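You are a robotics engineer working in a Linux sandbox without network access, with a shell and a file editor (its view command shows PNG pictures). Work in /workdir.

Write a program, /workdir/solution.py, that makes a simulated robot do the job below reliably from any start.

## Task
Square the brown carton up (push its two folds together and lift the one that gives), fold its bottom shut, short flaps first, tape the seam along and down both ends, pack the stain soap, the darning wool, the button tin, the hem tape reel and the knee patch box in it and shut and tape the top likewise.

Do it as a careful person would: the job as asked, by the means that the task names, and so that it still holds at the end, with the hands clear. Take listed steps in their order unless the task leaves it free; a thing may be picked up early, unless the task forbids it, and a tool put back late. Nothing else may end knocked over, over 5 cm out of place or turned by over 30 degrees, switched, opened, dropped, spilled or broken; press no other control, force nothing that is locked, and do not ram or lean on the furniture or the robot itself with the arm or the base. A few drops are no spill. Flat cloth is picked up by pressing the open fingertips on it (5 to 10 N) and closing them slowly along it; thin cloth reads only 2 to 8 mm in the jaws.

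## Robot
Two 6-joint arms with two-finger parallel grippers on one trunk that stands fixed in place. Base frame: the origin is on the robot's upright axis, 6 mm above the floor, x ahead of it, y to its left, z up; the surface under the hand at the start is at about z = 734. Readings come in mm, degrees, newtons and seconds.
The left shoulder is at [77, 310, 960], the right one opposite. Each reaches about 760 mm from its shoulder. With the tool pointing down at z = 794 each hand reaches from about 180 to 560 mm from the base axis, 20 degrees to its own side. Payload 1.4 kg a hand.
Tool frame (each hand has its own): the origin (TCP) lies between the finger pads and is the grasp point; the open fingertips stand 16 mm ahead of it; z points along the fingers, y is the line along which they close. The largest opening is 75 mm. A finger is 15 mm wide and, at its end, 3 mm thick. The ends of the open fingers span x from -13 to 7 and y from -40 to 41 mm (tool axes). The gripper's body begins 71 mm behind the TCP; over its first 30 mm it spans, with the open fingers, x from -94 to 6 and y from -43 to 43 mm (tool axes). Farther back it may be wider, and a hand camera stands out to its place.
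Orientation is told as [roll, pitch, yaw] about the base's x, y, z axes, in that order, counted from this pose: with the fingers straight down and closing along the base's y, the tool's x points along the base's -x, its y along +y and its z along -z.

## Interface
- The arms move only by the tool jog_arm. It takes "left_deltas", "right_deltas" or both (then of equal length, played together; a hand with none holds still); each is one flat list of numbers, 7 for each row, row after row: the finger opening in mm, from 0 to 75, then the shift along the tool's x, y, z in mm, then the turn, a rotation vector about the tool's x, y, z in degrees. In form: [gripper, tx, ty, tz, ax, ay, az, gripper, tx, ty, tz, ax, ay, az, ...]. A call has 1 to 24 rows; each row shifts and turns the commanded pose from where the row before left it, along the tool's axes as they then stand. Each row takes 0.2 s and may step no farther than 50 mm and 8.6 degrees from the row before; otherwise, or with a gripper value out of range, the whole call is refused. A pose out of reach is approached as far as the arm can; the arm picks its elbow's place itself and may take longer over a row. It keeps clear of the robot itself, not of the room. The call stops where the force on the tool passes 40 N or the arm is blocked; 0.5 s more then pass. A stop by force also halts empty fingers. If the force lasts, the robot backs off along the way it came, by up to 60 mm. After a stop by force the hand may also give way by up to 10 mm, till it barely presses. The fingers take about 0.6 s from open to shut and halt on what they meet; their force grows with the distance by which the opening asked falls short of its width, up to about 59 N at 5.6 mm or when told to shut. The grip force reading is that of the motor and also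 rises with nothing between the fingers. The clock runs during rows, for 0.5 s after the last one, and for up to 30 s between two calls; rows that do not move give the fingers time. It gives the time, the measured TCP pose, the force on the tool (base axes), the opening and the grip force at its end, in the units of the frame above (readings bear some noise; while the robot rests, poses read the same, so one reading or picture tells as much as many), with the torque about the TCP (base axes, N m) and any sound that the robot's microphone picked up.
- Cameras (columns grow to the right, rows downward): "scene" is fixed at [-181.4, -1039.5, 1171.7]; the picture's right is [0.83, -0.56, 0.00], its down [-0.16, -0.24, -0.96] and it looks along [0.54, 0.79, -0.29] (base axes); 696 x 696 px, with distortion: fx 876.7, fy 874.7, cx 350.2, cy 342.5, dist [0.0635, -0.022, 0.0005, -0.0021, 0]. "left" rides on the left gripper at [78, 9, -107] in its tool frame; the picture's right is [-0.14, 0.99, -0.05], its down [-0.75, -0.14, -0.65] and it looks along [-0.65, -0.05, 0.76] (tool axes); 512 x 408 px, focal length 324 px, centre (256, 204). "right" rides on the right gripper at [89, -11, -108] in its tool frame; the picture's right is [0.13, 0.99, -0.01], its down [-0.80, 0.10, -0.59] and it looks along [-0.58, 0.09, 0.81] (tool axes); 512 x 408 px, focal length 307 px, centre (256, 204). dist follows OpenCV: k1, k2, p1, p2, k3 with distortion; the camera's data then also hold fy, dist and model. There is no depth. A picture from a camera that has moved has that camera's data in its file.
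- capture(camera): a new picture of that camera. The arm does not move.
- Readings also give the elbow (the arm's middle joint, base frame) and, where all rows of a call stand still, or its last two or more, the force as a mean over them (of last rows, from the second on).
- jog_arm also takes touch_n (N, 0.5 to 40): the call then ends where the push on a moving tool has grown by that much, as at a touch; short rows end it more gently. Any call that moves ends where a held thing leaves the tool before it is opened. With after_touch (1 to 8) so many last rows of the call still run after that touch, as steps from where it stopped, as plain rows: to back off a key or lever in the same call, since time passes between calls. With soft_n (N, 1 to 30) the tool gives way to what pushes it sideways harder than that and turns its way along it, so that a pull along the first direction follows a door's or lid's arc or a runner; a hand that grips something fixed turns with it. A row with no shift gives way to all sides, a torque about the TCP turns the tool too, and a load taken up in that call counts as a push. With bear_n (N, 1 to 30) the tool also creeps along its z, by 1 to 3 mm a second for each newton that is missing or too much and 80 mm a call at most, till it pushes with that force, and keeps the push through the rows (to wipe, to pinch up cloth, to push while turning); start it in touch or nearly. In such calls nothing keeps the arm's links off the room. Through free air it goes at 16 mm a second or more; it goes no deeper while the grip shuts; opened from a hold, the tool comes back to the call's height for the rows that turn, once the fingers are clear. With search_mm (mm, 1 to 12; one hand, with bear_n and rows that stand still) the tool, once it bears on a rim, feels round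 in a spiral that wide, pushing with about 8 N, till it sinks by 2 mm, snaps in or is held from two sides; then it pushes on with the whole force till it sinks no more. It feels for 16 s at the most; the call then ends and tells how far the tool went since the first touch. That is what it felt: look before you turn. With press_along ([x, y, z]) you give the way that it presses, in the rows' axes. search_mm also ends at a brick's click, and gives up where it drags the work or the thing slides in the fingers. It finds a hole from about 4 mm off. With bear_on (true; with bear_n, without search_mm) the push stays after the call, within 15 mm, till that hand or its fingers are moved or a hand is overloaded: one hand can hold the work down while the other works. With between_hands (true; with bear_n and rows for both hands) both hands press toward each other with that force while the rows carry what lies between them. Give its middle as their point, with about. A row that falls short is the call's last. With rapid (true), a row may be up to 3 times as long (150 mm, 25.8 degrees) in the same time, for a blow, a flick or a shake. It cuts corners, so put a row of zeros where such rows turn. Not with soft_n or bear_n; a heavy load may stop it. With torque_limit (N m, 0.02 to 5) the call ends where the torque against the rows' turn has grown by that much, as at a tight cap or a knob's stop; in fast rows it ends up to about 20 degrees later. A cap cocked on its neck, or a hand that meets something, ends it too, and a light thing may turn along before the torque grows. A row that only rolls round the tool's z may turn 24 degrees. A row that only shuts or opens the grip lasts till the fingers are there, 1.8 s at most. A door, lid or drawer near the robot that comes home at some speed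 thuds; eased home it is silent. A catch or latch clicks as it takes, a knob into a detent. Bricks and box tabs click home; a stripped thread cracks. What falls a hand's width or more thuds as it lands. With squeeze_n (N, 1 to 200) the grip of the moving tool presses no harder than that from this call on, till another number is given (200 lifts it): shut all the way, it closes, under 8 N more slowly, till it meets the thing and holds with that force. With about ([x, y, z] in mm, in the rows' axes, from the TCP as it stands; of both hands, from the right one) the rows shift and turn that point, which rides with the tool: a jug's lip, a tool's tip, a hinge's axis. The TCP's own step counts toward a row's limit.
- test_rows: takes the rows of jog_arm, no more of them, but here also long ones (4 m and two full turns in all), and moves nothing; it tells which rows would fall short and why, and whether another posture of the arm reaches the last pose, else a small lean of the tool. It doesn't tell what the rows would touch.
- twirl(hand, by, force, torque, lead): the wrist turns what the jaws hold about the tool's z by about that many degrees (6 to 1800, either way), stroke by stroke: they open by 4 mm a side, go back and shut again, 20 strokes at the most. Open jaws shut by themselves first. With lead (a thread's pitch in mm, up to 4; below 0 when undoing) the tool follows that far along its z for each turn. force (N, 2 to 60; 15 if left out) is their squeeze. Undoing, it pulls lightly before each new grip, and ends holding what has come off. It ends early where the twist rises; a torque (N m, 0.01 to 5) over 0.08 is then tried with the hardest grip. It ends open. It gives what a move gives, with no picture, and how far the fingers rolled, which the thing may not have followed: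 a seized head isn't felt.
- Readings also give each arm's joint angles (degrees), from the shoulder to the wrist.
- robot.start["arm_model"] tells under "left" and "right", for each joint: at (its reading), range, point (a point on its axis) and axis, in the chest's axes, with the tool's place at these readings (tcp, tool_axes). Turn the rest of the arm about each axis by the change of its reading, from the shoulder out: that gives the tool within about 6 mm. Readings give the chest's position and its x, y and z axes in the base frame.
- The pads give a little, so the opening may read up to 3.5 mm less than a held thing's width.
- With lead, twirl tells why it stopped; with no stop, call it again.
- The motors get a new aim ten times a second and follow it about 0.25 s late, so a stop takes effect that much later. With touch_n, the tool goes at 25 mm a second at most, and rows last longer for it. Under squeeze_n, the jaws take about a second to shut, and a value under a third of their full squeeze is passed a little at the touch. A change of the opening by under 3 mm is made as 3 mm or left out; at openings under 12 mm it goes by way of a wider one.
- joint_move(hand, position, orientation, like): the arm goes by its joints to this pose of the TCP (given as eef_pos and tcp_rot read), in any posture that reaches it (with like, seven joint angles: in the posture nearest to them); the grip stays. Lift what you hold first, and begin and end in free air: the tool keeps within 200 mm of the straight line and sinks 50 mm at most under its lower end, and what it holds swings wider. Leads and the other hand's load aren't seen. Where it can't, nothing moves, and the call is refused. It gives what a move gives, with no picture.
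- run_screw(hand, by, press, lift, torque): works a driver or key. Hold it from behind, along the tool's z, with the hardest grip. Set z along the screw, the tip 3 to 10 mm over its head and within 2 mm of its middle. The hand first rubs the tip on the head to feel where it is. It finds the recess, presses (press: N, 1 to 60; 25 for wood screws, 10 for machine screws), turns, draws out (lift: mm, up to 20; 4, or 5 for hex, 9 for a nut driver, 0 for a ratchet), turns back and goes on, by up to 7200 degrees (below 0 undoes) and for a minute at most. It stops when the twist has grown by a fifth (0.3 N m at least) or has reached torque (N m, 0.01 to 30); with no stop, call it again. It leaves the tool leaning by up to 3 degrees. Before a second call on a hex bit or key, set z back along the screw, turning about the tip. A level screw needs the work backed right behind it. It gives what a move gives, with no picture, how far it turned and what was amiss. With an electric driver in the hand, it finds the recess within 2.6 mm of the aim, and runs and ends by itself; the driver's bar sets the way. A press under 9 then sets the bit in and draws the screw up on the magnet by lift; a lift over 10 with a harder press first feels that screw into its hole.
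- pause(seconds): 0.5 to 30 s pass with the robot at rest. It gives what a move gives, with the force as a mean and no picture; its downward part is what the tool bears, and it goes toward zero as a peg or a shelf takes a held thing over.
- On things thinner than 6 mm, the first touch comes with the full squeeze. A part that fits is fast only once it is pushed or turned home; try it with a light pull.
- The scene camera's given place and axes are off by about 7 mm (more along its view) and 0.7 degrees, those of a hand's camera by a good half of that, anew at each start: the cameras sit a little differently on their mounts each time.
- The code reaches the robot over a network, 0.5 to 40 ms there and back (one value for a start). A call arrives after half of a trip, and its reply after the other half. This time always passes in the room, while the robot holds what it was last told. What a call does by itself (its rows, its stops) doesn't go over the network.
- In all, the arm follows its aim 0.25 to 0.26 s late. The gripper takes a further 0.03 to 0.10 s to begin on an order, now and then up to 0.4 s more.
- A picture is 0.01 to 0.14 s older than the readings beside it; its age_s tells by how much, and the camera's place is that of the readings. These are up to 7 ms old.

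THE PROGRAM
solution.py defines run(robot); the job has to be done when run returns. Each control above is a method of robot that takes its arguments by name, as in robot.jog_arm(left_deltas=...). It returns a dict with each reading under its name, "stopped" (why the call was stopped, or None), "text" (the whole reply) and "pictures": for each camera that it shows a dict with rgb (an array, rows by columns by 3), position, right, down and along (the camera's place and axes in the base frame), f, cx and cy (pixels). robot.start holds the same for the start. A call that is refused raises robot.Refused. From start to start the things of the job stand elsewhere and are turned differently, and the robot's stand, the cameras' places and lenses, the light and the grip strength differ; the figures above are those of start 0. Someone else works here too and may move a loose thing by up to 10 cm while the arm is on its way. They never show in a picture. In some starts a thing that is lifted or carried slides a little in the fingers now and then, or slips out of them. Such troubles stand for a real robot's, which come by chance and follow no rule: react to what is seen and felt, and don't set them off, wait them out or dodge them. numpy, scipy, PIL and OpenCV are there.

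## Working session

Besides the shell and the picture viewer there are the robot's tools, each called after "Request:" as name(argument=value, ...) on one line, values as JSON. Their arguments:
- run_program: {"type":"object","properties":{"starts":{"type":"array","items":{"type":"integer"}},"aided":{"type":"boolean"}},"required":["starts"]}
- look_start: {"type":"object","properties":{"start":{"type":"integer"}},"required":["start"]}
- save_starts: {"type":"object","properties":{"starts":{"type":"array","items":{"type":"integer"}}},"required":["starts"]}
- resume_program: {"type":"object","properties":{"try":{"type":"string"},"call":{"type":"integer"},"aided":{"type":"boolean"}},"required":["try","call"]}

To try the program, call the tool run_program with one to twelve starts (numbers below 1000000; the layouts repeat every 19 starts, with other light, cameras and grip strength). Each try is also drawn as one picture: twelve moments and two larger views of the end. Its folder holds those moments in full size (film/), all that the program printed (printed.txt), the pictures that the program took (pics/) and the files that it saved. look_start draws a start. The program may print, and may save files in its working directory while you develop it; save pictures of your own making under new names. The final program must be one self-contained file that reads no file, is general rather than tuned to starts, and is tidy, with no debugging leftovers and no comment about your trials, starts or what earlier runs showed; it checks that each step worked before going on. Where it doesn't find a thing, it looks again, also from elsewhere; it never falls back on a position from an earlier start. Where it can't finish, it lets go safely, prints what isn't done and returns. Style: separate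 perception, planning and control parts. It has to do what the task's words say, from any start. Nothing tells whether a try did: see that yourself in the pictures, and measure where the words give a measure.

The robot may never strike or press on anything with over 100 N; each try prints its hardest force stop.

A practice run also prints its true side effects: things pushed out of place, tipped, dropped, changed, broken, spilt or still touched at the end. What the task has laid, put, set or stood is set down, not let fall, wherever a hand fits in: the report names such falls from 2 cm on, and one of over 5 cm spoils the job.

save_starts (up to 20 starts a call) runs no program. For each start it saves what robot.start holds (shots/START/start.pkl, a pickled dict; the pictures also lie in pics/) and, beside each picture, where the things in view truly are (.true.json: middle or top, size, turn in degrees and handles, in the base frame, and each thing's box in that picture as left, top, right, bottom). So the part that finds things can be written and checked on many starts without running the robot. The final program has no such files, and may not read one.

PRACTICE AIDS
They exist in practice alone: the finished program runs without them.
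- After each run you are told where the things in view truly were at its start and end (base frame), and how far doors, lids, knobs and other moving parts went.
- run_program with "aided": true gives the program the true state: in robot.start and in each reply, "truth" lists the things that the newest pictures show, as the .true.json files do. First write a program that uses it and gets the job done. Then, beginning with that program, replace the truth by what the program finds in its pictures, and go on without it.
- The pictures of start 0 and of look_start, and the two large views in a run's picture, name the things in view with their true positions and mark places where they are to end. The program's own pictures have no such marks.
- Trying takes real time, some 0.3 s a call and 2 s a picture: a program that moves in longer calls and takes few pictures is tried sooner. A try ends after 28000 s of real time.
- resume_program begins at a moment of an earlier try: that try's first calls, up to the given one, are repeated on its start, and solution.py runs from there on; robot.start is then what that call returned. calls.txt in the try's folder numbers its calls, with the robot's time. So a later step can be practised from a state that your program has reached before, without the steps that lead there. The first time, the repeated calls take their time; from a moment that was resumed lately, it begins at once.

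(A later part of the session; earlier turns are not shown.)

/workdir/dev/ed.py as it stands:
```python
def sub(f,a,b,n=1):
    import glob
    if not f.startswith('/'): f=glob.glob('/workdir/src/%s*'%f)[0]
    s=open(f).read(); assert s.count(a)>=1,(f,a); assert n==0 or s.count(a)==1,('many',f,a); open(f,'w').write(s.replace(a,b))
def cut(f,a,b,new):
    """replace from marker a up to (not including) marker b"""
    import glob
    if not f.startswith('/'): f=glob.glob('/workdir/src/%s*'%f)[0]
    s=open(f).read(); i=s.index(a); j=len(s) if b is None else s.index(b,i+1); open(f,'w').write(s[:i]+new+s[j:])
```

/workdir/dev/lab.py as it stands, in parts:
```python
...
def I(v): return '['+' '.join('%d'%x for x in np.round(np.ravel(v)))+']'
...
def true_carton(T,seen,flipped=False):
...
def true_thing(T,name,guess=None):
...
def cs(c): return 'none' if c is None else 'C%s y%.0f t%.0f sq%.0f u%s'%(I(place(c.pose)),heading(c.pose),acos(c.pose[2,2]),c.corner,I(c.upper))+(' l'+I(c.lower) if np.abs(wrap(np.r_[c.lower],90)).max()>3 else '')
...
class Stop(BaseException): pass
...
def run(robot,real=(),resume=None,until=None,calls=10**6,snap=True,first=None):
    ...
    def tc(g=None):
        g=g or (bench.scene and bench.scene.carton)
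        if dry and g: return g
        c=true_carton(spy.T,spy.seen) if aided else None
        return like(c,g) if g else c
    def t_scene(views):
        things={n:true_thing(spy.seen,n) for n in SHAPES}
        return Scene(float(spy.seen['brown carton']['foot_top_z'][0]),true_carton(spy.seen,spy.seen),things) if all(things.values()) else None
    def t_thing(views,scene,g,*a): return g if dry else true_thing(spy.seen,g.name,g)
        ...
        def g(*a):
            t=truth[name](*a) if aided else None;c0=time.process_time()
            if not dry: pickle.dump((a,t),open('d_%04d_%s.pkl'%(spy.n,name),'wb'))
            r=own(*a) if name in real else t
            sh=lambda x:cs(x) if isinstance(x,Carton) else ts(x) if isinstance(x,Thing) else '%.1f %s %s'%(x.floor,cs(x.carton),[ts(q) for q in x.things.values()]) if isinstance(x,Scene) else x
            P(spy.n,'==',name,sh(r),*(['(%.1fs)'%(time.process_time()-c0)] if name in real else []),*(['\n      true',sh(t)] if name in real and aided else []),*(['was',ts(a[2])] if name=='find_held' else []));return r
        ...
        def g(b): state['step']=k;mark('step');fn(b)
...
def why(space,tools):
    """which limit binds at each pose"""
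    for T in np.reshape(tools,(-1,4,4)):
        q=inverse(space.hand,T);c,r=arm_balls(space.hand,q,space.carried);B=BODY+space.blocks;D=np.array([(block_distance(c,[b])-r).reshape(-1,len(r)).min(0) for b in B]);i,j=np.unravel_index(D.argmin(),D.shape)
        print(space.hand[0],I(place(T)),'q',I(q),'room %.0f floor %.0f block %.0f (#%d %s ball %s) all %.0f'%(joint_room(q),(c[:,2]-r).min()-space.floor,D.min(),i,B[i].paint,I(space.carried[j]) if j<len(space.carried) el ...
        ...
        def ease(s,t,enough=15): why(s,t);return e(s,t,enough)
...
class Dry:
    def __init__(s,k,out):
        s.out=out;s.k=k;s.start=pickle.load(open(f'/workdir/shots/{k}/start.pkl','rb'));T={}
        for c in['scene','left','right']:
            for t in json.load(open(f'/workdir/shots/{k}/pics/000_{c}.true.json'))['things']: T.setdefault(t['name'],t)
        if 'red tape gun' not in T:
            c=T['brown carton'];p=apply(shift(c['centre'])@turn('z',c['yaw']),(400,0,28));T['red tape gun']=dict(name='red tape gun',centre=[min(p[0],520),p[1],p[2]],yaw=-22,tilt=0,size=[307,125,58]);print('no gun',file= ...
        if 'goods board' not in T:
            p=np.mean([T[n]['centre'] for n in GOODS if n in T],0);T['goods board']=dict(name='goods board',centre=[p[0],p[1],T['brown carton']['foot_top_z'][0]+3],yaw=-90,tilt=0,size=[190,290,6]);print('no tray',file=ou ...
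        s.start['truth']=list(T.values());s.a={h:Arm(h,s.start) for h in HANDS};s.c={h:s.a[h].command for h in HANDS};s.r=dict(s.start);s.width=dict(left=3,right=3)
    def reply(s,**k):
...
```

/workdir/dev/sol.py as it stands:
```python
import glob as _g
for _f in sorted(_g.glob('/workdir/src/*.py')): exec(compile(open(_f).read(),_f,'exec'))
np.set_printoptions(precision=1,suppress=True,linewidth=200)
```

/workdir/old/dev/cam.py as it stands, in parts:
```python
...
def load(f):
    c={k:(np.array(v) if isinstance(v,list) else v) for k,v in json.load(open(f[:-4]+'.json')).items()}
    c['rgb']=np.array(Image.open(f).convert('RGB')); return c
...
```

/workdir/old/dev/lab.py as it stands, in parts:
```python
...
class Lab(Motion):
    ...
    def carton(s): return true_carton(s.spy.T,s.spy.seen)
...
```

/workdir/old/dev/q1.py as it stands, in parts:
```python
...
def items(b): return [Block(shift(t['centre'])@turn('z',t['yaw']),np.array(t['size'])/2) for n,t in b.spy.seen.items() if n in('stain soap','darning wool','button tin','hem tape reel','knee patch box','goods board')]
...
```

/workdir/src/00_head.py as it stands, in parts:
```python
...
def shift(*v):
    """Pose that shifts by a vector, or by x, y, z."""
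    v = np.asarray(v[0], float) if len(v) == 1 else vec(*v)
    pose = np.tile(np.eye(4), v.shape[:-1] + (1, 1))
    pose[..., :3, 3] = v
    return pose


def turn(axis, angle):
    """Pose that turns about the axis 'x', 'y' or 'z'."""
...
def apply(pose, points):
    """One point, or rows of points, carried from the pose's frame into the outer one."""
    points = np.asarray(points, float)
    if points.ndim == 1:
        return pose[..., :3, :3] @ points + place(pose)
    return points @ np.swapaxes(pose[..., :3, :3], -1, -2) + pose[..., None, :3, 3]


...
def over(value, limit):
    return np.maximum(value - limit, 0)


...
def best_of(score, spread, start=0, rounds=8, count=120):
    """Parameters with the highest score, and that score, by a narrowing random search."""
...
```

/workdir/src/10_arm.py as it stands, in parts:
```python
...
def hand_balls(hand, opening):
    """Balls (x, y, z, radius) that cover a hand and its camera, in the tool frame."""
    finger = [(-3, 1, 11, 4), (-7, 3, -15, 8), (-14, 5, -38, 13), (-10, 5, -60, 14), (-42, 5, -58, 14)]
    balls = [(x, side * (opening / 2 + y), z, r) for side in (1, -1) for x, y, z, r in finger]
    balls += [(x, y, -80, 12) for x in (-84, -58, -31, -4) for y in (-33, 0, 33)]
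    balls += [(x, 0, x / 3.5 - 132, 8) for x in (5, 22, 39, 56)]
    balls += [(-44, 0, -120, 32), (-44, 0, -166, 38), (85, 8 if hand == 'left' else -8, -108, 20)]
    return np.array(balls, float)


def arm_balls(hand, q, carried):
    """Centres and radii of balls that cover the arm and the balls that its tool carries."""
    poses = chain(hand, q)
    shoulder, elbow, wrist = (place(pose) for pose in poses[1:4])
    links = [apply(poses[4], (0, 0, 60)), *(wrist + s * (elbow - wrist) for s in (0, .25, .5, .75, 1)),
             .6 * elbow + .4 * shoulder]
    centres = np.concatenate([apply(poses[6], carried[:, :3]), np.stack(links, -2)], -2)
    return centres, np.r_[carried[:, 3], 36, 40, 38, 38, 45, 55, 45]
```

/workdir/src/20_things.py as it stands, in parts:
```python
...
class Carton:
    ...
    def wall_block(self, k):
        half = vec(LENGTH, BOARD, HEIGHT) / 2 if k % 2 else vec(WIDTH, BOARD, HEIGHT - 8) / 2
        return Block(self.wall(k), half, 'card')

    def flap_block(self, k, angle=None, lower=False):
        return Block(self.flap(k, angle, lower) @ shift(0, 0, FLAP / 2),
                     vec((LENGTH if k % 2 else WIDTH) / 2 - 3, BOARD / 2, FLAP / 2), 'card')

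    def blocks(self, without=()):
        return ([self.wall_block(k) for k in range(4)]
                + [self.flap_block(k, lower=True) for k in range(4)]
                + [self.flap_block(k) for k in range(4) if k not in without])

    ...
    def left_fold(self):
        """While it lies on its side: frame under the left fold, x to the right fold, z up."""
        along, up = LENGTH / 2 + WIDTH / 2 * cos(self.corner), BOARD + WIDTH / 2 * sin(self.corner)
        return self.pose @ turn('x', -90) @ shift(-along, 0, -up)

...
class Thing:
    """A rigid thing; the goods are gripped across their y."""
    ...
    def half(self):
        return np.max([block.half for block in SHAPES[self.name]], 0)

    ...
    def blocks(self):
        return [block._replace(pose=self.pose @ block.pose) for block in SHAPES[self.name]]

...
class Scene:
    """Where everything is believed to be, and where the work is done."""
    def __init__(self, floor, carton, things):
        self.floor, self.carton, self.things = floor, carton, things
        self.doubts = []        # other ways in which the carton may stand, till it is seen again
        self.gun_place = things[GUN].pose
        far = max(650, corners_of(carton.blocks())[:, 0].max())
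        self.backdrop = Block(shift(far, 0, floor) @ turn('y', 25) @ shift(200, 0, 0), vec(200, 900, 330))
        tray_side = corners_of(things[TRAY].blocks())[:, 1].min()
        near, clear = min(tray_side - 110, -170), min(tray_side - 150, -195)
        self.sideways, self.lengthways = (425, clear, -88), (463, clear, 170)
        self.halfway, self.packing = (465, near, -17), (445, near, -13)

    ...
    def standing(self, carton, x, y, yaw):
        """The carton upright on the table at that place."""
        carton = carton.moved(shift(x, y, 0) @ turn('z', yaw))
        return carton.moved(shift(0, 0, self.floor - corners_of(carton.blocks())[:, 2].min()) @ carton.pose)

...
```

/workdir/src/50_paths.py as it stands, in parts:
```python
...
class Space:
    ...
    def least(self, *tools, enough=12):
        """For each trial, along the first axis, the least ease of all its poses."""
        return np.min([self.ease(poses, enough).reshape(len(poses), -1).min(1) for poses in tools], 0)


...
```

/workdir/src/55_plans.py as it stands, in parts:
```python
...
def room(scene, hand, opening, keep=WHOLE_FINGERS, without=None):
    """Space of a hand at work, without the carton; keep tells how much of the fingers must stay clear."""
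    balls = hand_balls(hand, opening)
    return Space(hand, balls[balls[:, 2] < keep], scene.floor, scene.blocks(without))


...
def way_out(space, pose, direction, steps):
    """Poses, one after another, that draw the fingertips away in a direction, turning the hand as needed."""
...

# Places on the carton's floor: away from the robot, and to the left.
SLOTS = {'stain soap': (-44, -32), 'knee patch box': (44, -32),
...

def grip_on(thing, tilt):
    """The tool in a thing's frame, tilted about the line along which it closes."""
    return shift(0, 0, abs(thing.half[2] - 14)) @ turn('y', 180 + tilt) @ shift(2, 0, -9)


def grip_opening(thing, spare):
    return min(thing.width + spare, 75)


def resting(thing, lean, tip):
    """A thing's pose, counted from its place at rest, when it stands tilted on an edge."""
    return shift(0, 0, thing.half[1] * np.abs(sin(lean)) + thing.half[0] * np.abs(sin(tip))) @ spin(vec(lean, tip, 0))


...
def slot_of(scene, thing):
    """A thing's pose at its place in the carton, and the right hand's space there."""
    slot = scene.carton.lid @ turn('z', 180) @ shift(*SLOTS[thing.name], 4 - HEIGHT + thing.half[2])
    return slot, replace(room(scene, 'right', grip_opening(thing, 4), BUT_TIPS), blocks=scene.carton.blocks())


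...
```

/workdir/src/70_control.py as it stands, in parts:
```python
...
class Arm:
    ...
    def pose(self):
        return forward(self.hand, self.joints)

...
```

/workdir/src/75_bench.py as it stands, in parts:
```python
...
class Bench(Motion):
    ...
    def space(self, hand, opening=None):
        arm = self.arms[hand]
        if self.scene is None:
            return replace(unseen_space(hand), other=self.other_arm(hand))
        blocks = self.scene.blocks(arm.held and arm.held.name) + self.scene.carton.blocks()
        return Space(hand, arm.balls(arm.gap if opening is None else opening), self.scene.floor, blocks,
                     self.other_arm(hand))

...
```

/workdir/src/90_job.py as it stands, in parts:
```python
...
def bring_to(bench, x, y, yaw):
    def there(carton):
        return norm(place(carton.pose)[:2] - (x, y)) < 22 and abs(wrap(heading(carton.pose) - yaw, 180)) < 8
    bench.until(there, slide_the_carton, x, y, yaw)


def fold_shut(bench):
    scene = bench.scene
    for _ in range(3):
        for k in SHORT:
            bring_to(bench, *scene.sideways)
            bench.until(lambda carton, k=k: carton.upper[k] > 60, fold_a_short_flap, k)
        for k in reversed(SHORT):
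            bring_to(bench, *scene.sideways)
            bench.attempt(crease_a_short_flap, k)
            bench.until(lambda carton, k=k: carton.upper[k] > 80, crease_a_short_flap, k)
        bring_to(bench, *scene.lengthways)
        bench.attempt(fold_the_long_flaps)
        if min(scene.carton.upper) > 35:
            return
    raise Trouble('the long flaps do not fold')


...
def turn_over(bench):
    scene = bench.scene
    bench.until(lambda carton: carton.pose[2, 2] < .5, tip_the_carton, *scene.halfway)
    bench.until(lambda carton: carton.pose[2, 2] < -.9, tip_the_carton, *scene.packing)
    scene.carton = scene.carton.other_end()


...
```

View /workdir/view/a.png

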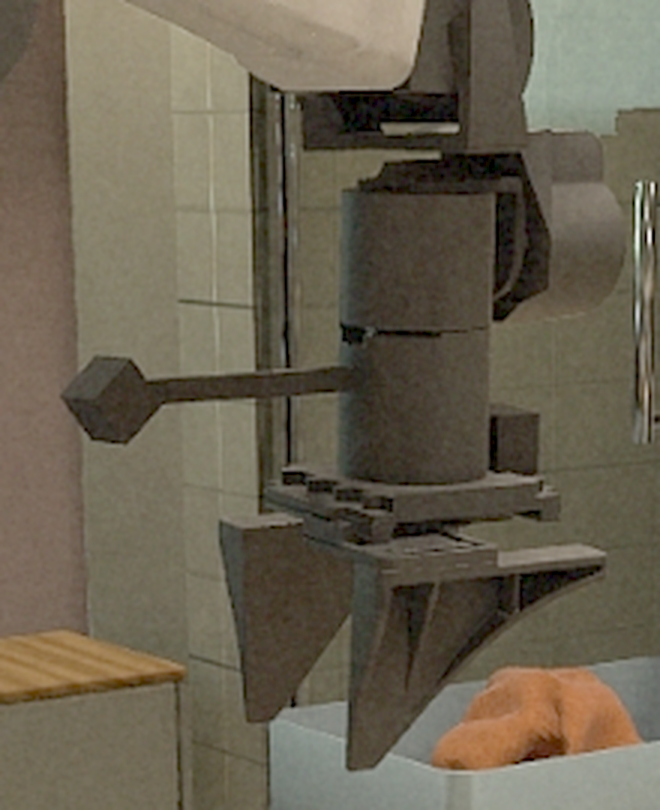

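```bash
cd /workdir; dev/py - <<'E'
from ed import *
sub('10',"""    balls += [(x, 0, x / 3.5 - 132, 8) for x in (5, 22, 39, 56)]
    balls += [(-44, 0, -120, 32), (-44, 0, -166, 38), (85, 8 if hand == 'left' else -8, -108, 20)]""","""    balls += [(x, 0, x / 6 - 132, 8) for x in (5, 23, 41, 59)]
    balls += [(-44, 0, -120, 32), (-44, 0, -166, 36), (89, 8 if hand == 'left' else -8, -116, 19)]""")
E
cat > /tmp/a.py <<'E'
from lab import *
s=pickle.load(open('/workdir/view/dry/7_394.pkl','rb'));c0=s.carton
for pose in((430,-170,-13),(410,-195,15),(385,-195,15)):
  s.carton=s.standing(c0,*pose);print(pose)
  for name in('button tin',):
    thing=s.things[name]
    for y in(31,-31):
        o=[]
        for x in(-74,-47,-20,0,20,47,74):
            sol.SLOTS[name]=(x,y);slot,space=slot_of(s,thing)
            tool=lambda x:slot@resting(thing,x[...,1],0)@grip_on(thing,x[...,0])
            def score(x):
                return space.least(tool(x),enough=10)-.1*np.abs(x[:,1:]).sum(1)-over(np.abs(x[:,1:]),10).sum(1)
            p,b=best_of(score,(10,6),(-.4*x,0));w=way_out(space,tool(p),Z,(25,25,30,40,40,40));o.append('%3d%-9s%3d |'%(b,I(p),space.ease(w).min()))
        print('%4d'%y,*o)
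sol.SLOTS[name]=(-47,31);slot,space=slot_of(s,thing);p,b=best_of(score,(10,6),(20,0));why(space,way_out(space,tool(p),Z,(25,25,30,40,40,40)))
E
dev/py /tmp/a.py
```

```text
(430, -170, -13)
  31   0[14 9]     0 |   0[3 7]      0 |  -1[-10 3]   -1 |  -1[0 9]      0 |   4[-7 10]    5 |   4[-21 10]   5 |   4[-34 10]   5 |
 -31   0[14 -4]    0 |   0[3 -3]     0 |  -1[-10 -2]  -1 |  -2[-21 -1]  -2 |   2[-8 -7]    3 |   4[-21 -10]  5 |   4[-34 -10]  5 |
(410, -195, 15)
  31   0[14 4]     0 |   0[3 3]      0 |  -1[-10 3]   -1 |  -2[-21 1]   -2 |   2[-8 8]     3 |   4[-21 10]   5 |   4[-34 10]   5 |
 -31   0[14 -4]    0 |   0[3 -3]     0 |  -1[-10 -2]  -1 |  -2[-21 -1]  -2 |   2[-8 -7]    3 |   4[-21 -10]  5 |   4[-34 -10]  5 |
(385, -195, 15)
  31   0[14 4]     0 |   0[3 3]      0 |  -1[-10 3]   -1 |  -2[-21 1]   -2 |   2[-8 8]     3 |   4[-21 10]   5 |   4[-34 10]   5 |
 -31   0[14 -4]    0 |   0[3 -3]     0 |  -1[-10 -2]  -1 |  -2[-21 -1]  -2 |   2[-8 -7]    3 |   4[-21 -10]  5 |   4[-34 -10]  5 |
r [330 -178 780] q [21 32 23 37 4 6] room 51 floor 37 block -0 (#14 card ball [89 -8 -116 19]) all -0
r [323 -185 806] q [21 29 21 45 3 7] room 43 floor 63 block 4 (#14 card ball [59 0 -122 8]) all 4
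r [324 -190 831] q [19 27 18 51 5 4] room 37 floor 86 block 11 (#13 card ball [-14 34 -38 13]) all 11
r [324 -190 861] q [19 24 15 57 5 4] room 31 floor 116 block 11 (#13 card ball [-14 34 -38 13]) all 11
r [324 -190 901] q [19 21 10 66 5 4] room 22 floor 156 block 14 (#13 card ball [-14 34 -38 13]) all 14
r [324 -190 941] q [19 19 3 74 5 4] room 14 floor 196 block 31 (#13 card ball [-7 32 -15 8]) all 31
r [320 -191 980] q [22 9 4 74 0 6] room 14 floor 239 block 51 (#3 None ball 6) all 51
```

```bash
cd /workdir; dev/py - <<'E'
from ed import *
sub('55',"""    return slot, replace(room(scene, 'right', grip_opening(thing, 4), BUT_TIPS), blocks=scene.carton.blocks())""",
"""    shaft = [Block(block.pose @ shift(0, 60, 0), block.half + (0, 60, 0))
             for k in range(4) for block in (scene.carton.wall_block(k), scene.carton.flap_block(k))]
    return slot, replace(room(scene, 'right', grip_opening(thing, 4), BUT_TIPS), blocks=shaft)""")
E
sed -i 's/for pose in((430,-170,-13),(410,-195,15),(385,-195,15))/for pose in((445,-170,-13),(420,-170,-13),(410,-195,15))/; s/SLOTS\[name\]=(-47,31)/SLOTS[name]=(-74,31)/' /tmp/a.py; dev/py /tmp/a.py
```

```text
(445, -170, -13)
  31 -12[25 4]   -12 | -13[14 3]   -13 |  -8[5 8]     -8 |  -2[-1 9]    -1 |   4[-7 10]    5 |   4[-21 10]   5 |   4[-34 10]   5 |
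 -31 -12[25 -10] -11 | -14[14 -8]  -13 | -10[5 5]     -9 |  -3[-2 -1]   -3 |   2[-8 -7]    3 |   4[-21 -10]  5 |   4[-34 -10]  5 |
(420, -170, -13)
  31 -12[25 4]   -12 | -13[14 4]   -13 |  -8[5 7]     -7 |  -1[0 8]     -1 |   4[-7 10]    5 |   4[-21 10]   5 |   4[-34 10]   5 |
 -31 -12[25 -10] -11 | -14[14 -10] -13 | -10[5 4]     -9 |  -3[-2 -1]   -3 |   2[-8 -7]    3 |   4[-21 -10]  5 |   4[-34 -10]  5 |
(410, -195, 15)
  31 -15[24 -1]  -15 | -17[13 0]   -17 | -12[4 3]    -11 |  -4[-2 4]    -4 |   2[-8 8]     3 |   4[-21 10]   5 |   4[-34 10]   5 |
 -31 -15[24 0]   -15 | -17[13 0]   -17 | -12[4 -3]   -11 |  -4[-2 -4]   -4 |   2[-8 -7]    3 |   4[-21 -10]  5 |   4[-34 -10]  5 |
r [332 -184 779] q [21 51 -2 65 2 5] room 23 floor 33 block -16 (#5 None ball 0) all -16
r [317 -193 804] q [19 43 5 64 5 6] room 24 floor 58 block 4 (#9 None ball [89 -8 -116 19]) all 4
r [319 -197 829] q [18 40 4 67 5 5] room 21 floor 83 block 10 (#7 None ball [-14 34 -38 13]) all 10
r [319 -197 859] q [18 37 2 73 5 5] room 15 floor 113 block 10 (#7 None ball [-14 34 -38 13]) all 10
r [316 -198 899] q [16 28 4 75 8 5] room 13 floor 151 block 15 (#7 None ball [-14 34 -38 13]) all 15
r [314 -196 938] q [18 18 6 74 4 11] room 14 floor 195 block 27 (#7 None ball [-7 32 -15 8]) all 27
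r [311 -197 977] q [18 7 8 73 5 8] room 15 floor 233 block 52 (#3 None ball 6) all 52
```

```bash
cd /workdir; cat > /tmp/a.py <<'E'
from lab import *
s=pickle.load(open('/workdir/view/dry/7_394.pkl','rb'));c0=s.carton
for pose in((425,-195,-88),(425,-195,-76),(425,-225,-82)):
  s.carton=s.standing(c0,*pose);print(pose)
  name='button tin';thing=s.things[name];_,space=slot_of(s,thing)
  for end in(0,180):
    for y in(31,-31):
        o=[]
        for x in(10,20,47,74):
            slot=s.carton.pose@turn('z',end)@shift(x,y,5.7-HEIGHT/2+thing.half[2])
            tool=lambda x:slot@resting(thing,x[...,1],0)@grip_on(thing,x[...,0])
            def score(x):
                return space.least(tool(x),enough=10)-.1*np.abs(x[:,1:]).sum(1)-over(np.abs(x[:,1:]),10).sum(1)
            p,b=best_of(score,(10,6),(-.4*x,0));w=way_out(space,tool(p),Z,(25,25,30,40,40,40));o.append('%3d%-9s%3d |'%(b,I(p),space.ease(w).min()))
        print(end,'%4d'%y,*o)
why(space,w)
E
dev/py /tmp/a.py
```

```text
(425, -195, -88)
0   31   2[-1 13]    7 |   3[-6 12]    6 |   2[-22 14]   7 |  -2[-35 19]   8 |
0  -31   0[-4 -5]    0 |   0[-9 -5]    1 |   0[-18 -5]   0 |   0[-45 -6]   1 |
180   31   1[-4 5]     1 |   1[-8 6]     2 |   1[-19 6]    2 |   1[-32 6]    1 |
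180  -31   3[-1 -13]   7 |   4[-6 -10]   6 |   4[-21 -10]  5 |   4[-35 -12]  7 |
(425, -195, -76)
0   31   3[-1 13]    7 |   3[-6 12]    6 |   3[-22 12]   7 |   0[-36 18]  10 |
0  -31   0[-4 -5]    0 |   0[-9 -5]    1 |   0[-19 -5]   1 |   0[-56 -6]   0 |
180   31   0[-4 5]     1 |   0[-9 5]     1 |   0[-19 5]    1 |   0[-32 4]    0 |
180  -31   3[-1 -13]   7 |   3[-6 -11]   6 |   4[-22 -12]  7 |   1[-36 -17]  9 |
(425, -225, -82)
0   31   2[-1 13]    7 |   3[-6 12]    6 |   3[-22 12]   7 |   0[-36 18]   9 |
0  -31   0[-4 -5]    0 |   0[-9 -5]    1 |   0[-18 -5]   1 |   0[-56 -6]   1 |
180   31   0[-4 5]     1 |   0[-9 5]     1 |   1[-19 5]    1 |   0[-32 4]    0 |
180  -31   3[-1 -13]   7 |   4[-6 -11]   6 |   4[-21 -11]  6 |   2[-36 -16]  9 |
r [445 -155 783] q [13 31 28 11 35 -85] room 33 floor 33 block 10 (#7 None ball 0) all 10
r [445 -155 808] q [13 27 27 17 35 -85] room 33 floor 58 block 10 (#9 None ball [-84 0 -80 12]) all 10
r [445 -155 833] q [13 24 25 22 35 -85] room 33 floor 83 block 11 (#7 None ball [-14 -34 -38 13]) all 11
r [445 -155 863] q [13 20 22 28 35 -85] room 33 floor 113 block 11 (#7 None ball [-14 -34 -38 13]) all 11
r [445 -155 903] q [13 17 17 37 35 -85] room 33 floor 153 block 12 (#7 None ball [-7 -32 -15 8]) all 12
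r [445 -155 943] q [13 14 11 46 35 -85] room 33 floor 193 block 38 (#7 None ball [-7 -32 -15 8]) all 38
r [445 -155 983] q [13 13 3 55 35 -85] room 33 floor 233 block 49 (#3 None ball 6) all 49
```

```bash
cd /workdir; cat > /tmp/b.py <<'E'
from lab import *
s=pickle.load(open('/workdir/view/dry/7_394.pkl','rb'));c0=s.carton
s.carton=s.standing(c0,425,-195,-82);name='button tin';thing=s.things[name];_,space=slot_of(s,thing)
slot=s.carton.pose@shift(47,-31,5.7-HEIGHT/2+thing.half[2]);why(space,slot@resting(thing,vec(0,-5,-10),0)@grip_on(thing,-21));print(cs(s.carton))
E
dev/py /tmp/b.py
```

```text
r [400 -241 777] q [13 31 23 38 -21 95] room 23 floor 38 block -4 (#10 None ball [-42 -34 -58 14]) all -4
r [401 -241 779] q [13 35 16 46 -21 95] room 23 floor 37 block -1 (#7 None ball 0) all -1
r [402 -241 782] q [13 39 10 53 -20 95] room 23 floor 36 block -16 (#7 None ball 0) all -16
C[425 -195 800] y-82 t0 sq90 u[0 0 0 0]
```

```bash
cd /workdir; dev/py - <<'E'
from ed import *
sub('10',"(0, 0, 60))","(0, 0, 46))")
sub('10',"carried[:, 3], 36, 40","carried[:, 3], 33, 40")
cut('55',"# Places on the carton's floor","\n\ndef grip_on","""# Places on the carton's floor, along it and across it.
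SLOTS = {'stain soap': (50, -31), 'darning wool': (-50, -31),
         'hem tape reel': (78, 31), 'knee patch box': (5, 31), 'button tin': (-72, 31)}
""")
sub('55',"""    slot = scene.carton.lid @ turn('z', 180) @ shift(*SLOTS[thing.name], 4 - HEIGHT + thing.half[2])
""","""    along, across = SLOTS[thing.name]
    slot = scene.carton.pose @ shift(along, across, 6 - HEIGHT / 2 + thing.half[2]) @ turn('z', 180 * (along < 0))
""")
sub('90',"    scene = bench.scene\n    for name in GOODS:\n","    scene = bench.scene\n    bring_to(bench, *scene.sideways)\n    for name in GOODS:\n")
sub('20',"(425, clear, -88)","(425, clear, -85)")
sub('20',"self.packing","self.upturned");sub('90',"scene.packing","scene.upturned")
E
(dev/py dev/lab.py 0 1 2 3 4 5 6 7 8 9 > /tmp/o1 2>&1 &  dev/py dev/lab.py 10 11 12 13 14 15 16 17 18 > /tmp/o2 2>&1; wait); cat /tmp/o1 /tmp/o2 | cut -c1-400; grep -c "no gun" view/dry/*.txt | tr '\n' ' '
```

```text
Traceback (most recent call last):
  File "/workdir/dev/lab.py", line 169, in <module>
    t=time.time();fn='/workdir/view/dry/%s.txt'%k;run(Dry(int(k),open(fn,'w')));L=open(fn).read().split('\n');bad=[l[3:] for l in L if l.startswith('!!')]
                                                      ~~~^^^^^^^^^^^^^^^^^^^^^
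  File "/workdir/dev/lab.py", line 148, in __init__
    c=T['brown carton'];p=apply(shift(c['centre'])@turn('z',c['yaw']),(400,0,28));T['red tape gun']=dict(name='red tape gun',centre=[min(p[0],520),p[1],p[2]],yaw=-22,tilt=0,size=[307,125,58]);print('no gun',file=out)
      ~^^^^^^^^^^^^^^^^
KeyError: 'brown carton'
Traceback (most recent call last):
  File "/workdir/dev/lab.py", line 169, in <module>
    t=time.time();fn='/workdir/view/dry/%s.txt'%k;run(Dry(int(k),open(fn,'w')));L=open(fn).read().split('\n');bad=[l[3:] for l in L if l.startswith('!!')]
                                                      ~~~^^^^^^^^^^^^^^^^^^^^^
  File "/workdir/dev/lab.py", line 148, in __init__
    c=T['brown carton'];p=apply(shift(c['centre'])@turn('z',c['yaw']),(400,0,28));T['red tape gun']=dict(name='red tape gun',centre=[min(p[0],520),p[1],p[2]],yaw=-22,tilt=0,size=[307,125,58]);print('no gun',file=out)
      ~^^^^^^^^^^^^^^^^
KeyError: 'brown carton'
view/dry/0.txt:0 view/dry/10.txt:0 view/dry/7.txt:1 
```

```bash
cd /workdir; dev/use "until='1step'"
```

```text
(no output)
```

Request:
run_program(starts=[0,1,2], aided=true)

```text
start 0: the program ran to its end; ended at 110 s after 62 calls; force stops 0; side effects: none; picture: runs/049_start0/film.png
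truly, at the start (base frame, mm): stain soap middle [551.0, 109.0, 754.0], turned -174.0 degrees; brown carton inside top [454.0, -152.0, 813.0], turned -72.0 degrees; darning wool middle [459.0, 69.0, 760.0], turned 110.0 degrees; button tin middle [356.0, 53.0, 754.0], turned -112.0 degrees; hem tape reel middle [458.0, 171.0, 754.0], turned 121.0 degrees; knee patch box middle [358.0, 139.0, 751.0], turned -122.0 degrees; brown carton left bottom flap middle [405.0, -131.0, 743.0], turned to 0.0 degrees (shut 90.0, open 0.0); brown carton front bottom flap middle [412.0, -166.0, 736.0], turned to 0.0 degrees (shut 90.0, open 0.0); brown carton back bottom flap middle [458.0, -308.0, 745.0], turned to 0.0 degrees (shut 90.0, open 0.0); brown carton left wall middle [486.0, -105.0, 743.0], turned to 2.0 degrees (shut 90.0, open 0.0); brown carton right bottom flap middle [472.0, -341.0, 739.0], turned to -0.0 degrees (shut 90.0, open 0.0); brown carton back wall middle [542.0, -281.0, 745.0], turned to 178.0 degrees (shut 90.0, open 0.0); brown carton right wall middle [553.0, -315.0, 739.0], turned to 2.0 degrees (shut 90.0, open 0.0); brown carton left top flap middle [567.0, -79.0, 743.0], turned to 0.0 degrees (shut 90.0, open 0.0); brown carton front top flap middle [581.0, -111.0, 736.0], turned to 0.0 degrees (shut 90.0, open 0.0); brown carton back top flap middle [627.0, -254.0, 745.0], turned to 0.0 degrees (shut 90.0, open 0.0)
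truly, at the end (base frame, mm): brown carton middle [496.0, -139.0, 736.0], turned -72.0 degrees; stain soap middle [551.0, 109.0, 754.0], turned -174.0 degrees; brown carton inside top [454.0, -152.0, 813.0], turned -72.0 degrees; darning wool middle [459.0, 69.0, 760.0], turned 110.0 degrees; button tin middle [356.0, 53.0, 754.0], turned -112.0 degrees; hem tape reel middle [458.0, 171.0, 754.0], turned 121.0 degrees; knee patch box middle [358.0, 139.0, 751.0], turned -122.0 degrees; red tape gun middle [485.0, -549.0, 763.0], turned -8.0 degrees; brown carton right bottom flap middle [472.0, -341.0, 739.0], turned to -0.0 degrees (shut 90.0, open 0.0); brown carton back bottom flap middle [458.0, -308.0, 745.0], turned to 0.0 degrees (shut 90.0, open 0.0); brown carton right wall middle [553.0, -315.0, 739.0], turned to 2.0 degrees (shut 90.0, open 0.0); brown carton back wall middle [542.0, -281.0, 745.0], turned to 178.0 degrees (shut 90.0, open 0.0); brown carton right top flap middle [634.0, -289.0, 739.0], turned to -0.0 degrees (shut 90.0, open 0.0); brown carton back top flap middle [627.0, -254.0, 745.0], turned to 0.0 degrees (shut 90.0, open 0.0); brown carton front bottom flap middle [412.0, -166.0, 736.0], turned to 0.0 degrees (shut 90.0, open 0.0); brown carton left bottom flap middle [405.0, -131.0, 743.0], turned to 0.0 degrees (shut 90.0, open 0.0)
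truly, parts that move: brown carton left bottom flap turns from 90 (shut) to 0 (open) degrees: 0 at the start, 0 to 0 on the way, 0 at the end; brown carton front bottom flap turns from 90 (shut) to 0 (open) degrees: 0 at the start, 0 to 0 on the way, 0 at the end; brown carton back bottom flap turns from 90 (shut) to 0 (open) degrees: 0 at the start, 0 to 0 on the way, 0 at the end; brown carton left wall turns from 90 (shut) to 0 (open) degrees: 2 at the start, 2 to 2 on the way, 2 at the end; brown carton right bottom flap turns from 90 (shut) to 0 (open) degrees: -0 at the start, -0 to -0 on the way, -0 at the end; brown carton back wall turns from 90 (shut) to 0 (open) degrees: 178 at the start, 178 to 178 on the way, 178 at the end; brown carton right wall turns from 90 (shut) to 0 (open) degrees: 2 at the start, 2 to 2 on the way, 2 at the end; brown carton left top flap turns from 90 (shut) to 0 (open) degrees: 0 at the start, 0 to 0 on the way, 0 at the end

start 1: the program ran to its end; ended at 104 s after 60 calls; force stops 0; side effects: none; picture: runs/049_start1/film.png
truly, at the start (base frame, mm): brown carton middle [449.0, -174.0, 737.0], turned -117.0 degrees; stain soap middle [466.0, 32.0, 755.0], turned -96.0 degrees; brown carton inside top [409.0, -153.0, 813.0], turned -117.0 degrees; darning wool middle [561.0, 55.0, 761.0], turned 8.0 degrees; button tin middle [335.0, 49.0, 754.0], turned 97.0 degrees; hem tape reel middle [454.0, 135.0, 755.0], turned -34.0 degrees; knee patch box middle [373.0, 132.0, 752.0], turned -39.0 degrees; brown carton back bottom flap middle [302.0, -267.0, 746.0], turned to 0.0 degrees (shut 90.0, open 0.0); brown carton back wall middle [381.0, -307.0, 746.0], turned to 178.0 degrees (shut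 90.0, open 0.0); brown carton right bottom flap middle [290.0, -300.0, 739.0], turned to -0.0 degrees (shut 90.0, open 0.0); brown carton front bottom flap middle [370.0, -133.0, 737.0], turned to 0.0 degrees (shut 90.0, open 0.0); brown carton left bottom flap middle [389.0, -104.0, 743.0], turned to 0.0 degrees (shut 90.0, open 0.0); brown carton right wall middle [365.0, -339.0, 739.0], turned to 2.0 degrees (shut 90.0, open 0.0); goods board middle [457.0, 82.0, 738.0], turned -94.0 degrees; brown carton left wall middle [465.0, -142.0, 743.0], turned to 2.0 degrees (shut 90.0, open 0.0); brown carton back top flap middle [460.0, -348.0, 746.0], turned to 0.0 degrees (shut 90.0, open 0.0)
truly, at the end (base frame, mm): brown carton middle [449.0, -174.0, 737.0], turned -117.0 degrees; stain soap middle [466.0, 32.0, 755.0], turned -96.0 degrees; brown carton inside top [409.0, -153.0, 813.0], turned -117.0 degrees; darning wool middle [561.0, 55.0, 761.0], turned 8.0 degrees; button tin middle [335.0, 49.0, 754.0], turned 97.0 degrees; hem tape reel middle [454.0, 135.0, 755.0], turned -34.0 degrees; knee patch box middle [373.0, 132.0, 752.0], turned -39.0 degrees; red tape gun middle [401.0, -589.0, 764.0], turned -2.0 degrees; brown carton right top flap middle [441.0, -377.0, 739.0], turned to -0.0 degrees (shut 90.0, open 0.0); brown carton back top flap middle [460.0, -348.0, 746.0], turned to 0.0 degrees (shut 90.0, open 0.0); brown carton right wall middle [365.0, -339.0, 739.0], turned to 2.0 degrees (shut 90.0, open 0.0); brown carton back wall middle [381.0, -307.0, 746.0], turned to 178.0 degrees (shut 90.0, open 0.0); brown carton front top flap middle [528.0, -214.0, 737.0], turned to 0.0 degrees (shut 90.0, open 0.0); brown carton right bottom flap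 middle [290.0, -300.0, 739.0], turned to -0.0 degrees (shut 90.0, open 0.0); carton leaflet middle [780.0, -253.0, 868.0], turned -90.0 degrees; brown carton back bottom flap middle [302.0, -267.0, 746.0], turned to 0.0 degrees (shut 90.0, open 0.0)
truly, parts that move: brown carton back bottom flap turns from 90 (shut) to 0 (open) degrees: 0 at the start, 0 to 0 on the way, 0 at the end; brown carton back wall turns from 90 (shut) to 0 (open) degrees: 178 at the start, 178 to 178 on the way, 178 at the end; brown carton right bottom flap turns from 90 (shut) to 0 (open) degrees: -0 at the start, -0 to -0 on the way, -0 at the end; brown carton front bottom flap turns from 90 (shut) to 0 (open) degrees: 0 at the start, 0 to 0 on the way, 0 at the end; brown carton left bottom flap turns from 90 (shut) to 0 (open) degrees: 0 at the start, 0 to 0 on the way, 0 at the end; brown carton right wall turns from 90 (shut) to 0 (open) degrees: 2 at the start, 2 to 2 on the way, 2 at the end; brown carton left wall turns from 90 (shut) to 0 (open) degrees: 2 at the start, 2 to 2 on the way, 2 at the end; brown carton back top flap turns from 90 (shut) to 0 (open) degrees: 0 at the start, 0 to 0 on the way, 0 at the end

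start 2: the program ran to its end; ended at 116 s after 62 calls; force stops 0; side effects: none; picture: runs/049_start2/film.png
truly, at the start (base frame, mm): stain soap middle [464.0, 35.0, 768.0], turned -59.0 degrees; brown carton inside top [449.0, -172.0, 826.0], turned -104.0 degrees; darning wool middle [369.0, 96.0, 774.0], turned -112.0 degrees; button tin middle [374.0, 11.0, 767.0], turned 32.0 degrees; hem tape reel middle [453.0, 136.0, 768.0], turned 9.0 degrees; knee patch box middle [564.0, 79.0, 765.0], turned -171.0 degrees; brown carton back bottom flap middle [370.0, -307.0, 759.0], turned to 0.0 degrees (shut 90.0, open 0.0); brown carton right bottom flap middle [366.0, -342.0, 752.0], turned to -0.0 degrees (shut 90.0, open 0.0); brown carton front bottom flap middle [406.0, -162.0, 750.0], turned to 0.0 degrees (shut 90.0, open 0.0); brown carton back wall middle [457.0, -328.0, 759.0], turned to 178.0 degrees (shut 90.0, open 0.0); brown carton left bottom flap middle [418.0, -128.0, 756.0], turned to 0.0 degrees (shut 90.0, open 0.0); brown carton right wall middle [448.0, -362.0, 752.0], turned to 2.0 degrees (shut 90.0, open 0.0); brown carton left wall middle [500.0, -148.0, 756.0], turned to 2.0 degrees (shut 90.0, open 0.0); brown carton back top flap middle [543.0, -349.0, 759.0], turned to 0.0 degrees (shut 90.0, open 0.0); brown carton right top flap middle [531.0, -382.0, 752.0], turned to -0.0 degrees (shut 90.0, open 0.0); brown carton front top flap middle [578.0, -203.0, 750.0], turned to 0.0 degrees (shut 90.0, open 0.0)
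truly, at the end (base frame, mm): brown carton middle [492.0, -182.0, 750.0], turned -104.0 degrees; stain soap middle [464.0, 35.0, 768.0], turned -59.0 degrees; brown carton inside top [449.0, -172.0, 826.0], turned -104.0 degrees; darning wool middle [369.0, 96.0, 774.0], turned -112.0 degrees; button tin middle [374.0, 11.0, 767.0], turned 32.0 degrees; hem tape reel middle [453.0, 136.0, 768.0], turned 9.0 degrees; knee patch box middle [564.0, 79.0, 765.0], turned -171.0 degrees; brown carton right top flap middle [531.0, -382.0, 752.0], turned to -0.0 degrees (shut 90.0, open 0.0); brown carton right wall middle [448.0, -362.0, 752.0], turned to 2.0 degrees (shut 90.0, open 0.0); brown carton back top flap middle [543.0, -349.0, 759.0], turned to 0.0 degrees (shut 90.0, open 0.0); brown carton back wall middle [457.0, -328.0, 759.0], turned to 178.0 degrees (shut 90.0, open 0.0); red tape gun middle [421.0, -584.0, 777.0], turned -2.0 degrees; brown carton right bottom flap middle [366.0, -342.0, 752.0], turned to -0.0 degrees (shut 90.0, open 0.0); brown carton back bottom flap middle [370.0, -307.0, 759.0], turned to 0.0 degrees (shut 90.0, open 0.0); brown carton front top flap middle [578.0, -203.0, 750.0], turned to 0.0 degrees (shut 90.0, open 0.0); brown carton left top flap middle [583.0, -168.0, 756.0], turned to 0.0 degrees (shut 90.0, open 0.0)
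truly, parts that move: brown carton back bottom flap turns from 90 (shut) to 0 (open) degrees: 0 at the start, 0 to 0 on the way, 0 at the end; brown carton right bottom flap turns from 90 (shut) to 0 (open) degrees: -0 at the start, -0 to -0 on the way, -0 at the end; brown carton front bottom flap turns from 90 (shut) to 0 (open) degrees: 0 at the start, 0 to 0 on the way, 0 at the end; brown carton back wall turns from 90 (shut) to 0 (open) degrees: 178 at the start, 178 to 178 on the way, 178 at the end; brown carton left bottom flap turns from 90 (shut) to 0 (open) degrees: 0 at the start, 0 to 0 on the way, 0 at the end; brown carton right wall turns from 90 (shut) to 0 (open) degrees: 2 at the start, 2 to 2 on the way, 2 at the end; brown carton left wall turns from 90 (shut) to 0 (open) degrees: 2 at the start, 2 to 2 on the way, 2 at the end; brown carton back top flap turns from 90 (shut) to 0 (open) degrees: 0 at the start, 0 to 0 on the way, 0 at the end
```

```bash
cd /workdir; for i in 1 2 3; do grep -vE "travel" $(dev/last $i)/log.txt | cut -c1-420; done
```

```text
MARK 0 step sim 0 real 0
cal {'left': array([ 0.1,  0.3, -0.9,  1.9,  0.1, -1.2,  0.7,  2.1, -0.3,  0.4, -0.1, -0.2]), 'right': array([ 0.4, -0.2, -0.1,  1.3, -0.6, -2. ,  1.5, -0.5, -4. , -0.4,  0.3,  0.1])}
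62 == find_scene 748.0 C[474 -255 754] y-104 t90 sq2 u[0 0 0 0] ['[421 -584 777] y-2', '[472 73 751] y15', '[464 35 768] y31', '[369 96 774] y-22', '[374 11 767] y32', '[453 136 768] y9', '[564 79 765] y-171']
MARK 62 step sim 116 real 104
stopped
END 62 sim 116 real 104 cpu 7
MARK 0 step sim 0 real 0
cal {'left': array([-0.5,  0.6, -0.9, -2.3, -0.3,  0.9, -4.5, -1.3,  8.9,  0.3,  0.1,  0.2]), 'right': array([-1.1,  0.4, -0.3, -1.2,  1.1, -0.3,  4.4, -0.4, -2. , -0.3, -0.3, -0.2])}
60 == find_scene 735.0 C[415 -240 741] y-117 t90 sq2 u[0 0 0 0] ['[401 -589 764] y-2', '[457 82 738] y-4', '[466 32 755] y-6', '[561 55 761] y98', '[335 49 754] y97', '[454 135 755] y-34', '[373 132 752] y-39']
MARK 60 step sim 104 real 96
stopped
END 60 sim 104 real 96 cpu 6
MARK 0 step sim 0 real 0
cal {'left': array([ 1.7,  0.5, -0.2,  2.3, -1.5,  2. , -1.7,  3. ,  3.5,  0. ,  0.1,  0.1]), 'right': array([ 0.5,  0.5, -0.6, -0.1,  2.2,  2. , -3.6, -3.4,  1.4,  0.2,  0.4,  0.5])}
62 == find_scene 734.0 C[519 -210 741] y-72 t90 sq2 u[0 0 0 0] ['[485 -549 763] y-8', '[461 110 737] y5', '[551 109 754] y-84', '[459 69 760] y-160', '[356 53 754] y-112', '[458 171 754] y121', '[358 139 751] y-122']
MARK 62 step sim 110 real 97
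stopped
END 62 sim 110 real 97 cpu 6
```

```bash
cd /workdir; dev/py - <<'E'
from ed import *
f='/workdir/dev/lab.py'
cut(f,"        if 'red tape gun' not in T:","        s.start['truth']=list","""        fs=[g for g in glob.glob('/workdir/runs/*/d_*_find_scene.pkl') if int(g.split('start')[1].split('/')[0])%19==k];fs=[t for t in(pickle.load(open(g,'rb'))[1] for g in fs[:3]) if t]
        if fs: s.scene=Scene(fs[0].floor,fs[0].carton,fs[0].things)
        else:
            c=true_carton(T,T);z=round(c.left_fold[2,3]);th={n:true_thing(T,n) for n in SHAPES};p=np.mean([T[n]['centre'] for n in GOODS if n in T],0);g=apply(c.left_fold,(530,0,29));print('missing',[n for n in th if not th[n]],file=out)
            th[GUN]=th[GUN] or Thing(GUN,shift(np.clip(g[0]-40,400,510),*g[1:])@turn('z',-15));th[TRAY]=th[TRAY] or Thing(TRAY,shift(*p[:2],z+3))
            s.scene=Scene(z,c,{n:t or Thing(n,shift(p+(0,120,0))) for n,t in th.items()})
""")
sub(f,"    def t_scene(views):\n","    def t_scene(views):\n        if dry: return robot.scene\n")
sub(f,"if aided else None\n        return like","if aided and not dry else None\n        return like")
E
cat > dev/dryall <<'E'
#!/bin/bash
cd /workdir; (dev/py dev/lab.py 0 1 2 3 4 5 6 7 8 9 > /tmp/o1 2>&1 &  dev/py dev/lab.py 10 11 12 13 14 15 16 17 18 > /tmp/o2 2>&1; wait); cat /tmp/o1 /tmp/o2 | sed 's/The carton is packed and sealed./OK/; s/Setback: //g; s/no posture was found to/NP/g; s/real.*cpu [0-9]*//' | cut -c1-300
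E
chmod +x dev/dryall; dev/dryall
```

```text
0 END 464 sim 969  20s ['NP put the darning wool in the carton.', 'ld the top shut, tape the top (the darning wool is not in the carton).']
1 END 444 sim 936  20s ['NP put the darning wool in the carton.', 'ld the top shut, tape the top (the darning wool is not in the carton).']
2 END 740 sim 1571  51s ['the right arm has no clear way.', 'Not done: tape the top (the right arm has no clear way).']
Traceback (most recent call last):
  File "/workdir/dev/lab.py", line 172, in <module>
    t=time.time();fn='/workdir/view/dry/%s.txt'%k;run(Dry(int(k),open(fn,'w')));L=open(fn).read().split('\n');bad=[l[3:] for l in L if l.startswith('!!')]
                                                      ~~~^^^^^^^^^^^^^^^^^^^^^
  File "/workdir/dev/lab.py", line 151, in __init__
    c=true_carton(T,T);z=round(c.left_fold[2,3]);th={n:true_thing(T,n) for n in SHAPES};p=np.mean([T[n]['centre'] for n in GOODS if n in T],0);g=apply(c.left_fold,(530,0,29));print('missing',[n for n in th if not th[n]],file=out)
                               ^^^^^^^^^^^
AttributeError: 'NoneType' object has no attribute 'left_fold'
Traceback (most recent call last):
  File "/workdir/dev/lab.py", line 172, in <module>
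    t=time.time();fn='/workdir/view/dry/%s.txt'%k;run(Dry(int(k),open(fn,'w')));L=open(fn).read().split('\n');bad=[l[3:] for l in L if l.startswith('!!')]
                                                      ~~~^^^^^^^^^^^^^^^^^^^^^
  File "/workdir/dev/lab.py", line 151, in __init__
    c=true_carton(T,T);z=round(c.left_fold[2,3]);th={n:true_thing(T,n) for n in SHAPES};p=np.mean([T[n]['centre'] for n in GOODS if n in T],0);g=apply(c.left_fold,(530,0,29));print('missing',[n for n in th if not th[n]],file=out)
                               ^^^^^^^^^^^
AttributeError: 'NoneType' object has no attribute 'left_fold'
```

```bash
cd /workdir; dev/py - <<'E'
from ed import *
sub('/workdir/dev/lab.py',"T.setdefault(t['name'],t)","T.setdefault(t['name'].replace('brown carton ',''),t)")
E
dev/dryall; grep -B12 -m1 '!!' view/dry/2.txt;  grep -B8 -m1 '!!' view/dry/0.txt
```

```text
0 END 464 sim 969  19s ['NP put the darning wool in the carton.', 'ld the top shut, tape the top (the darning wool is not in the carton).']
1 END 444 sim 936  18s ['NP put the darning wool in the carton.', 'ld the top shut, tape the top (the darning wool is not in the carton).']
2 END 740 sim 1571  50s ['the right arm has no clear way.', 'Not done: tape the top (the right arm has no clear way).']
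3 END 422 sim 869  17s ['NP put the stain soap in the carton.', 'fold the top shut, tape the top (the stain soap is not in the carton).']
4 END 464 sim 969  18s ['NP put the darning wool in the carton.', 'ld the top shut, tape the top (the darning wool is not in the carton).']
5 END 410 sim 855  16s ['NP put the stain soap in the carton.', 'fold the top shut, tape the top (the stain soap is not in the carton).']
6 END 431 sim 884  16s ['NP put the stain soap in the carton.', 'fold the top shut, tape the top (the stain soap is not in the carton).']
7 END 454 sim 956  18s ['NP put the darning wool in the carton.', 'ld the top shut, tape the top (the darning wool is not in the carton).']
8 END 470 sim 980  18s ['NP put the darning wool in the carton.', 'ld the top shut, tape the top (the darning wool is not in the carton).']
9 END 464 sim 981  17s ['NP put the darning wool in the carton.', 'ld the top shut, tape the top (the darning wool is not in the carton).']
10 END 465 sim 970  19s ['NP put the darning wool in the carton.', 'ld the top shut, tape the top (the darning wool is not in the carton).']
11 END 440 sim 913  17s ['NP put the stain soap in the carton.', 'fold the top shut, tape the top (the stain soap is not in the carton).']
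12 END 423 sim 867  17s ['NP put the stain soap in the carton.', 'fold the top shut, tape the top (the stain soap is not in the carton).']
13 END 437 sim 901  17s ['NP put the stain soap in the carton.', 'fold the top shut, tape the top (the stain soap is not in the carton).']
14 END 453 sim 951  18s ['the left arm cannot reach.', 'NP put the button tin in the carton.', 'fold the top shut, tape the top (the button tin is not in the carton).']
15 END 426 sim 880  18s ['NP put the stain soap in the carton.', 'fold the top shut, tape the top (the stain soap is not in the carton).']
16 END 751 sim 1576  49s ['the right arm cannot reach.', 'the right arm has no clear way.', 'Not done: tape the top (the right arm has no clear way).']
17 END 422 sim 877  17s ['NP put the stain soap in the carton.', 'fold the top shut, tape the top (the stain soap is not in the carton).']
18 END 480 sim 1008  17s ['the left arm cannot reach.', 'NP put the button tin in the carton.', 'fold the top shut, tape the top (the button tin is not in the carton).']
728 roll_alo:76 R[359 -188 865] q[-9 -54 74 20 60 91]
729 roll_alo:76 R[345 -185 865] q[-9 -60 74 25 59 91]
730 roll_alo:76 R[331 -183 857] q[-9 -67 77 29 59 91]
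731 roll_alo:76 R[329 -183 845] q[-9 -68 79 28 59 91]
732 roll_alo:76 R[339 -184 841] q[-9 -62 80 21 59 91]
733 roll_alo:76 R[339 -184 838] q[-9 -62 81 21 59 91]
734 roll_alo:76 R[339 -184 823] q[-9 -61 84 16 59 91]
734 roll_alo:76 R[339 -184 823] q[-9 -61 84 16 59 91]
735 back_off:48 L[512 -156 853] q[-41 55 -27 15 -18 16]
736 back_off:49 L[498 -126 903] q[-40 44 -19 18 -19 17]
737 back_off:48 R[339 -184 823] q[-9 -61 84 16 59 91]
738 back_off:49 R[327 -187 875] q[-9 -52 63 42 59 80]
!! Setback: the right arm has no clear way.
448 == still_there True
449 take:23 R[465 71 761] q[44 60 -28 36 -9 22]
450 take:24 R[465 71 761] q[44 60 -28 36 -9 22]
451 take:27 R[465 71 761] q[44 60 -28 36 -9 22]
452 take:35 R[465 71 766] q[44 60 -28 37 -9 22]
453 take:35 R[465 71 770] q[44 59 -28 38 -9 22]
454 take:36 R[465 71 836] q[44 55 -36 50 -9 22]
455 == find_held [459 69 835] y-160 was [459 69 835] y-160
!! Setback: no posture was found to put the darning wool in the carton.
```

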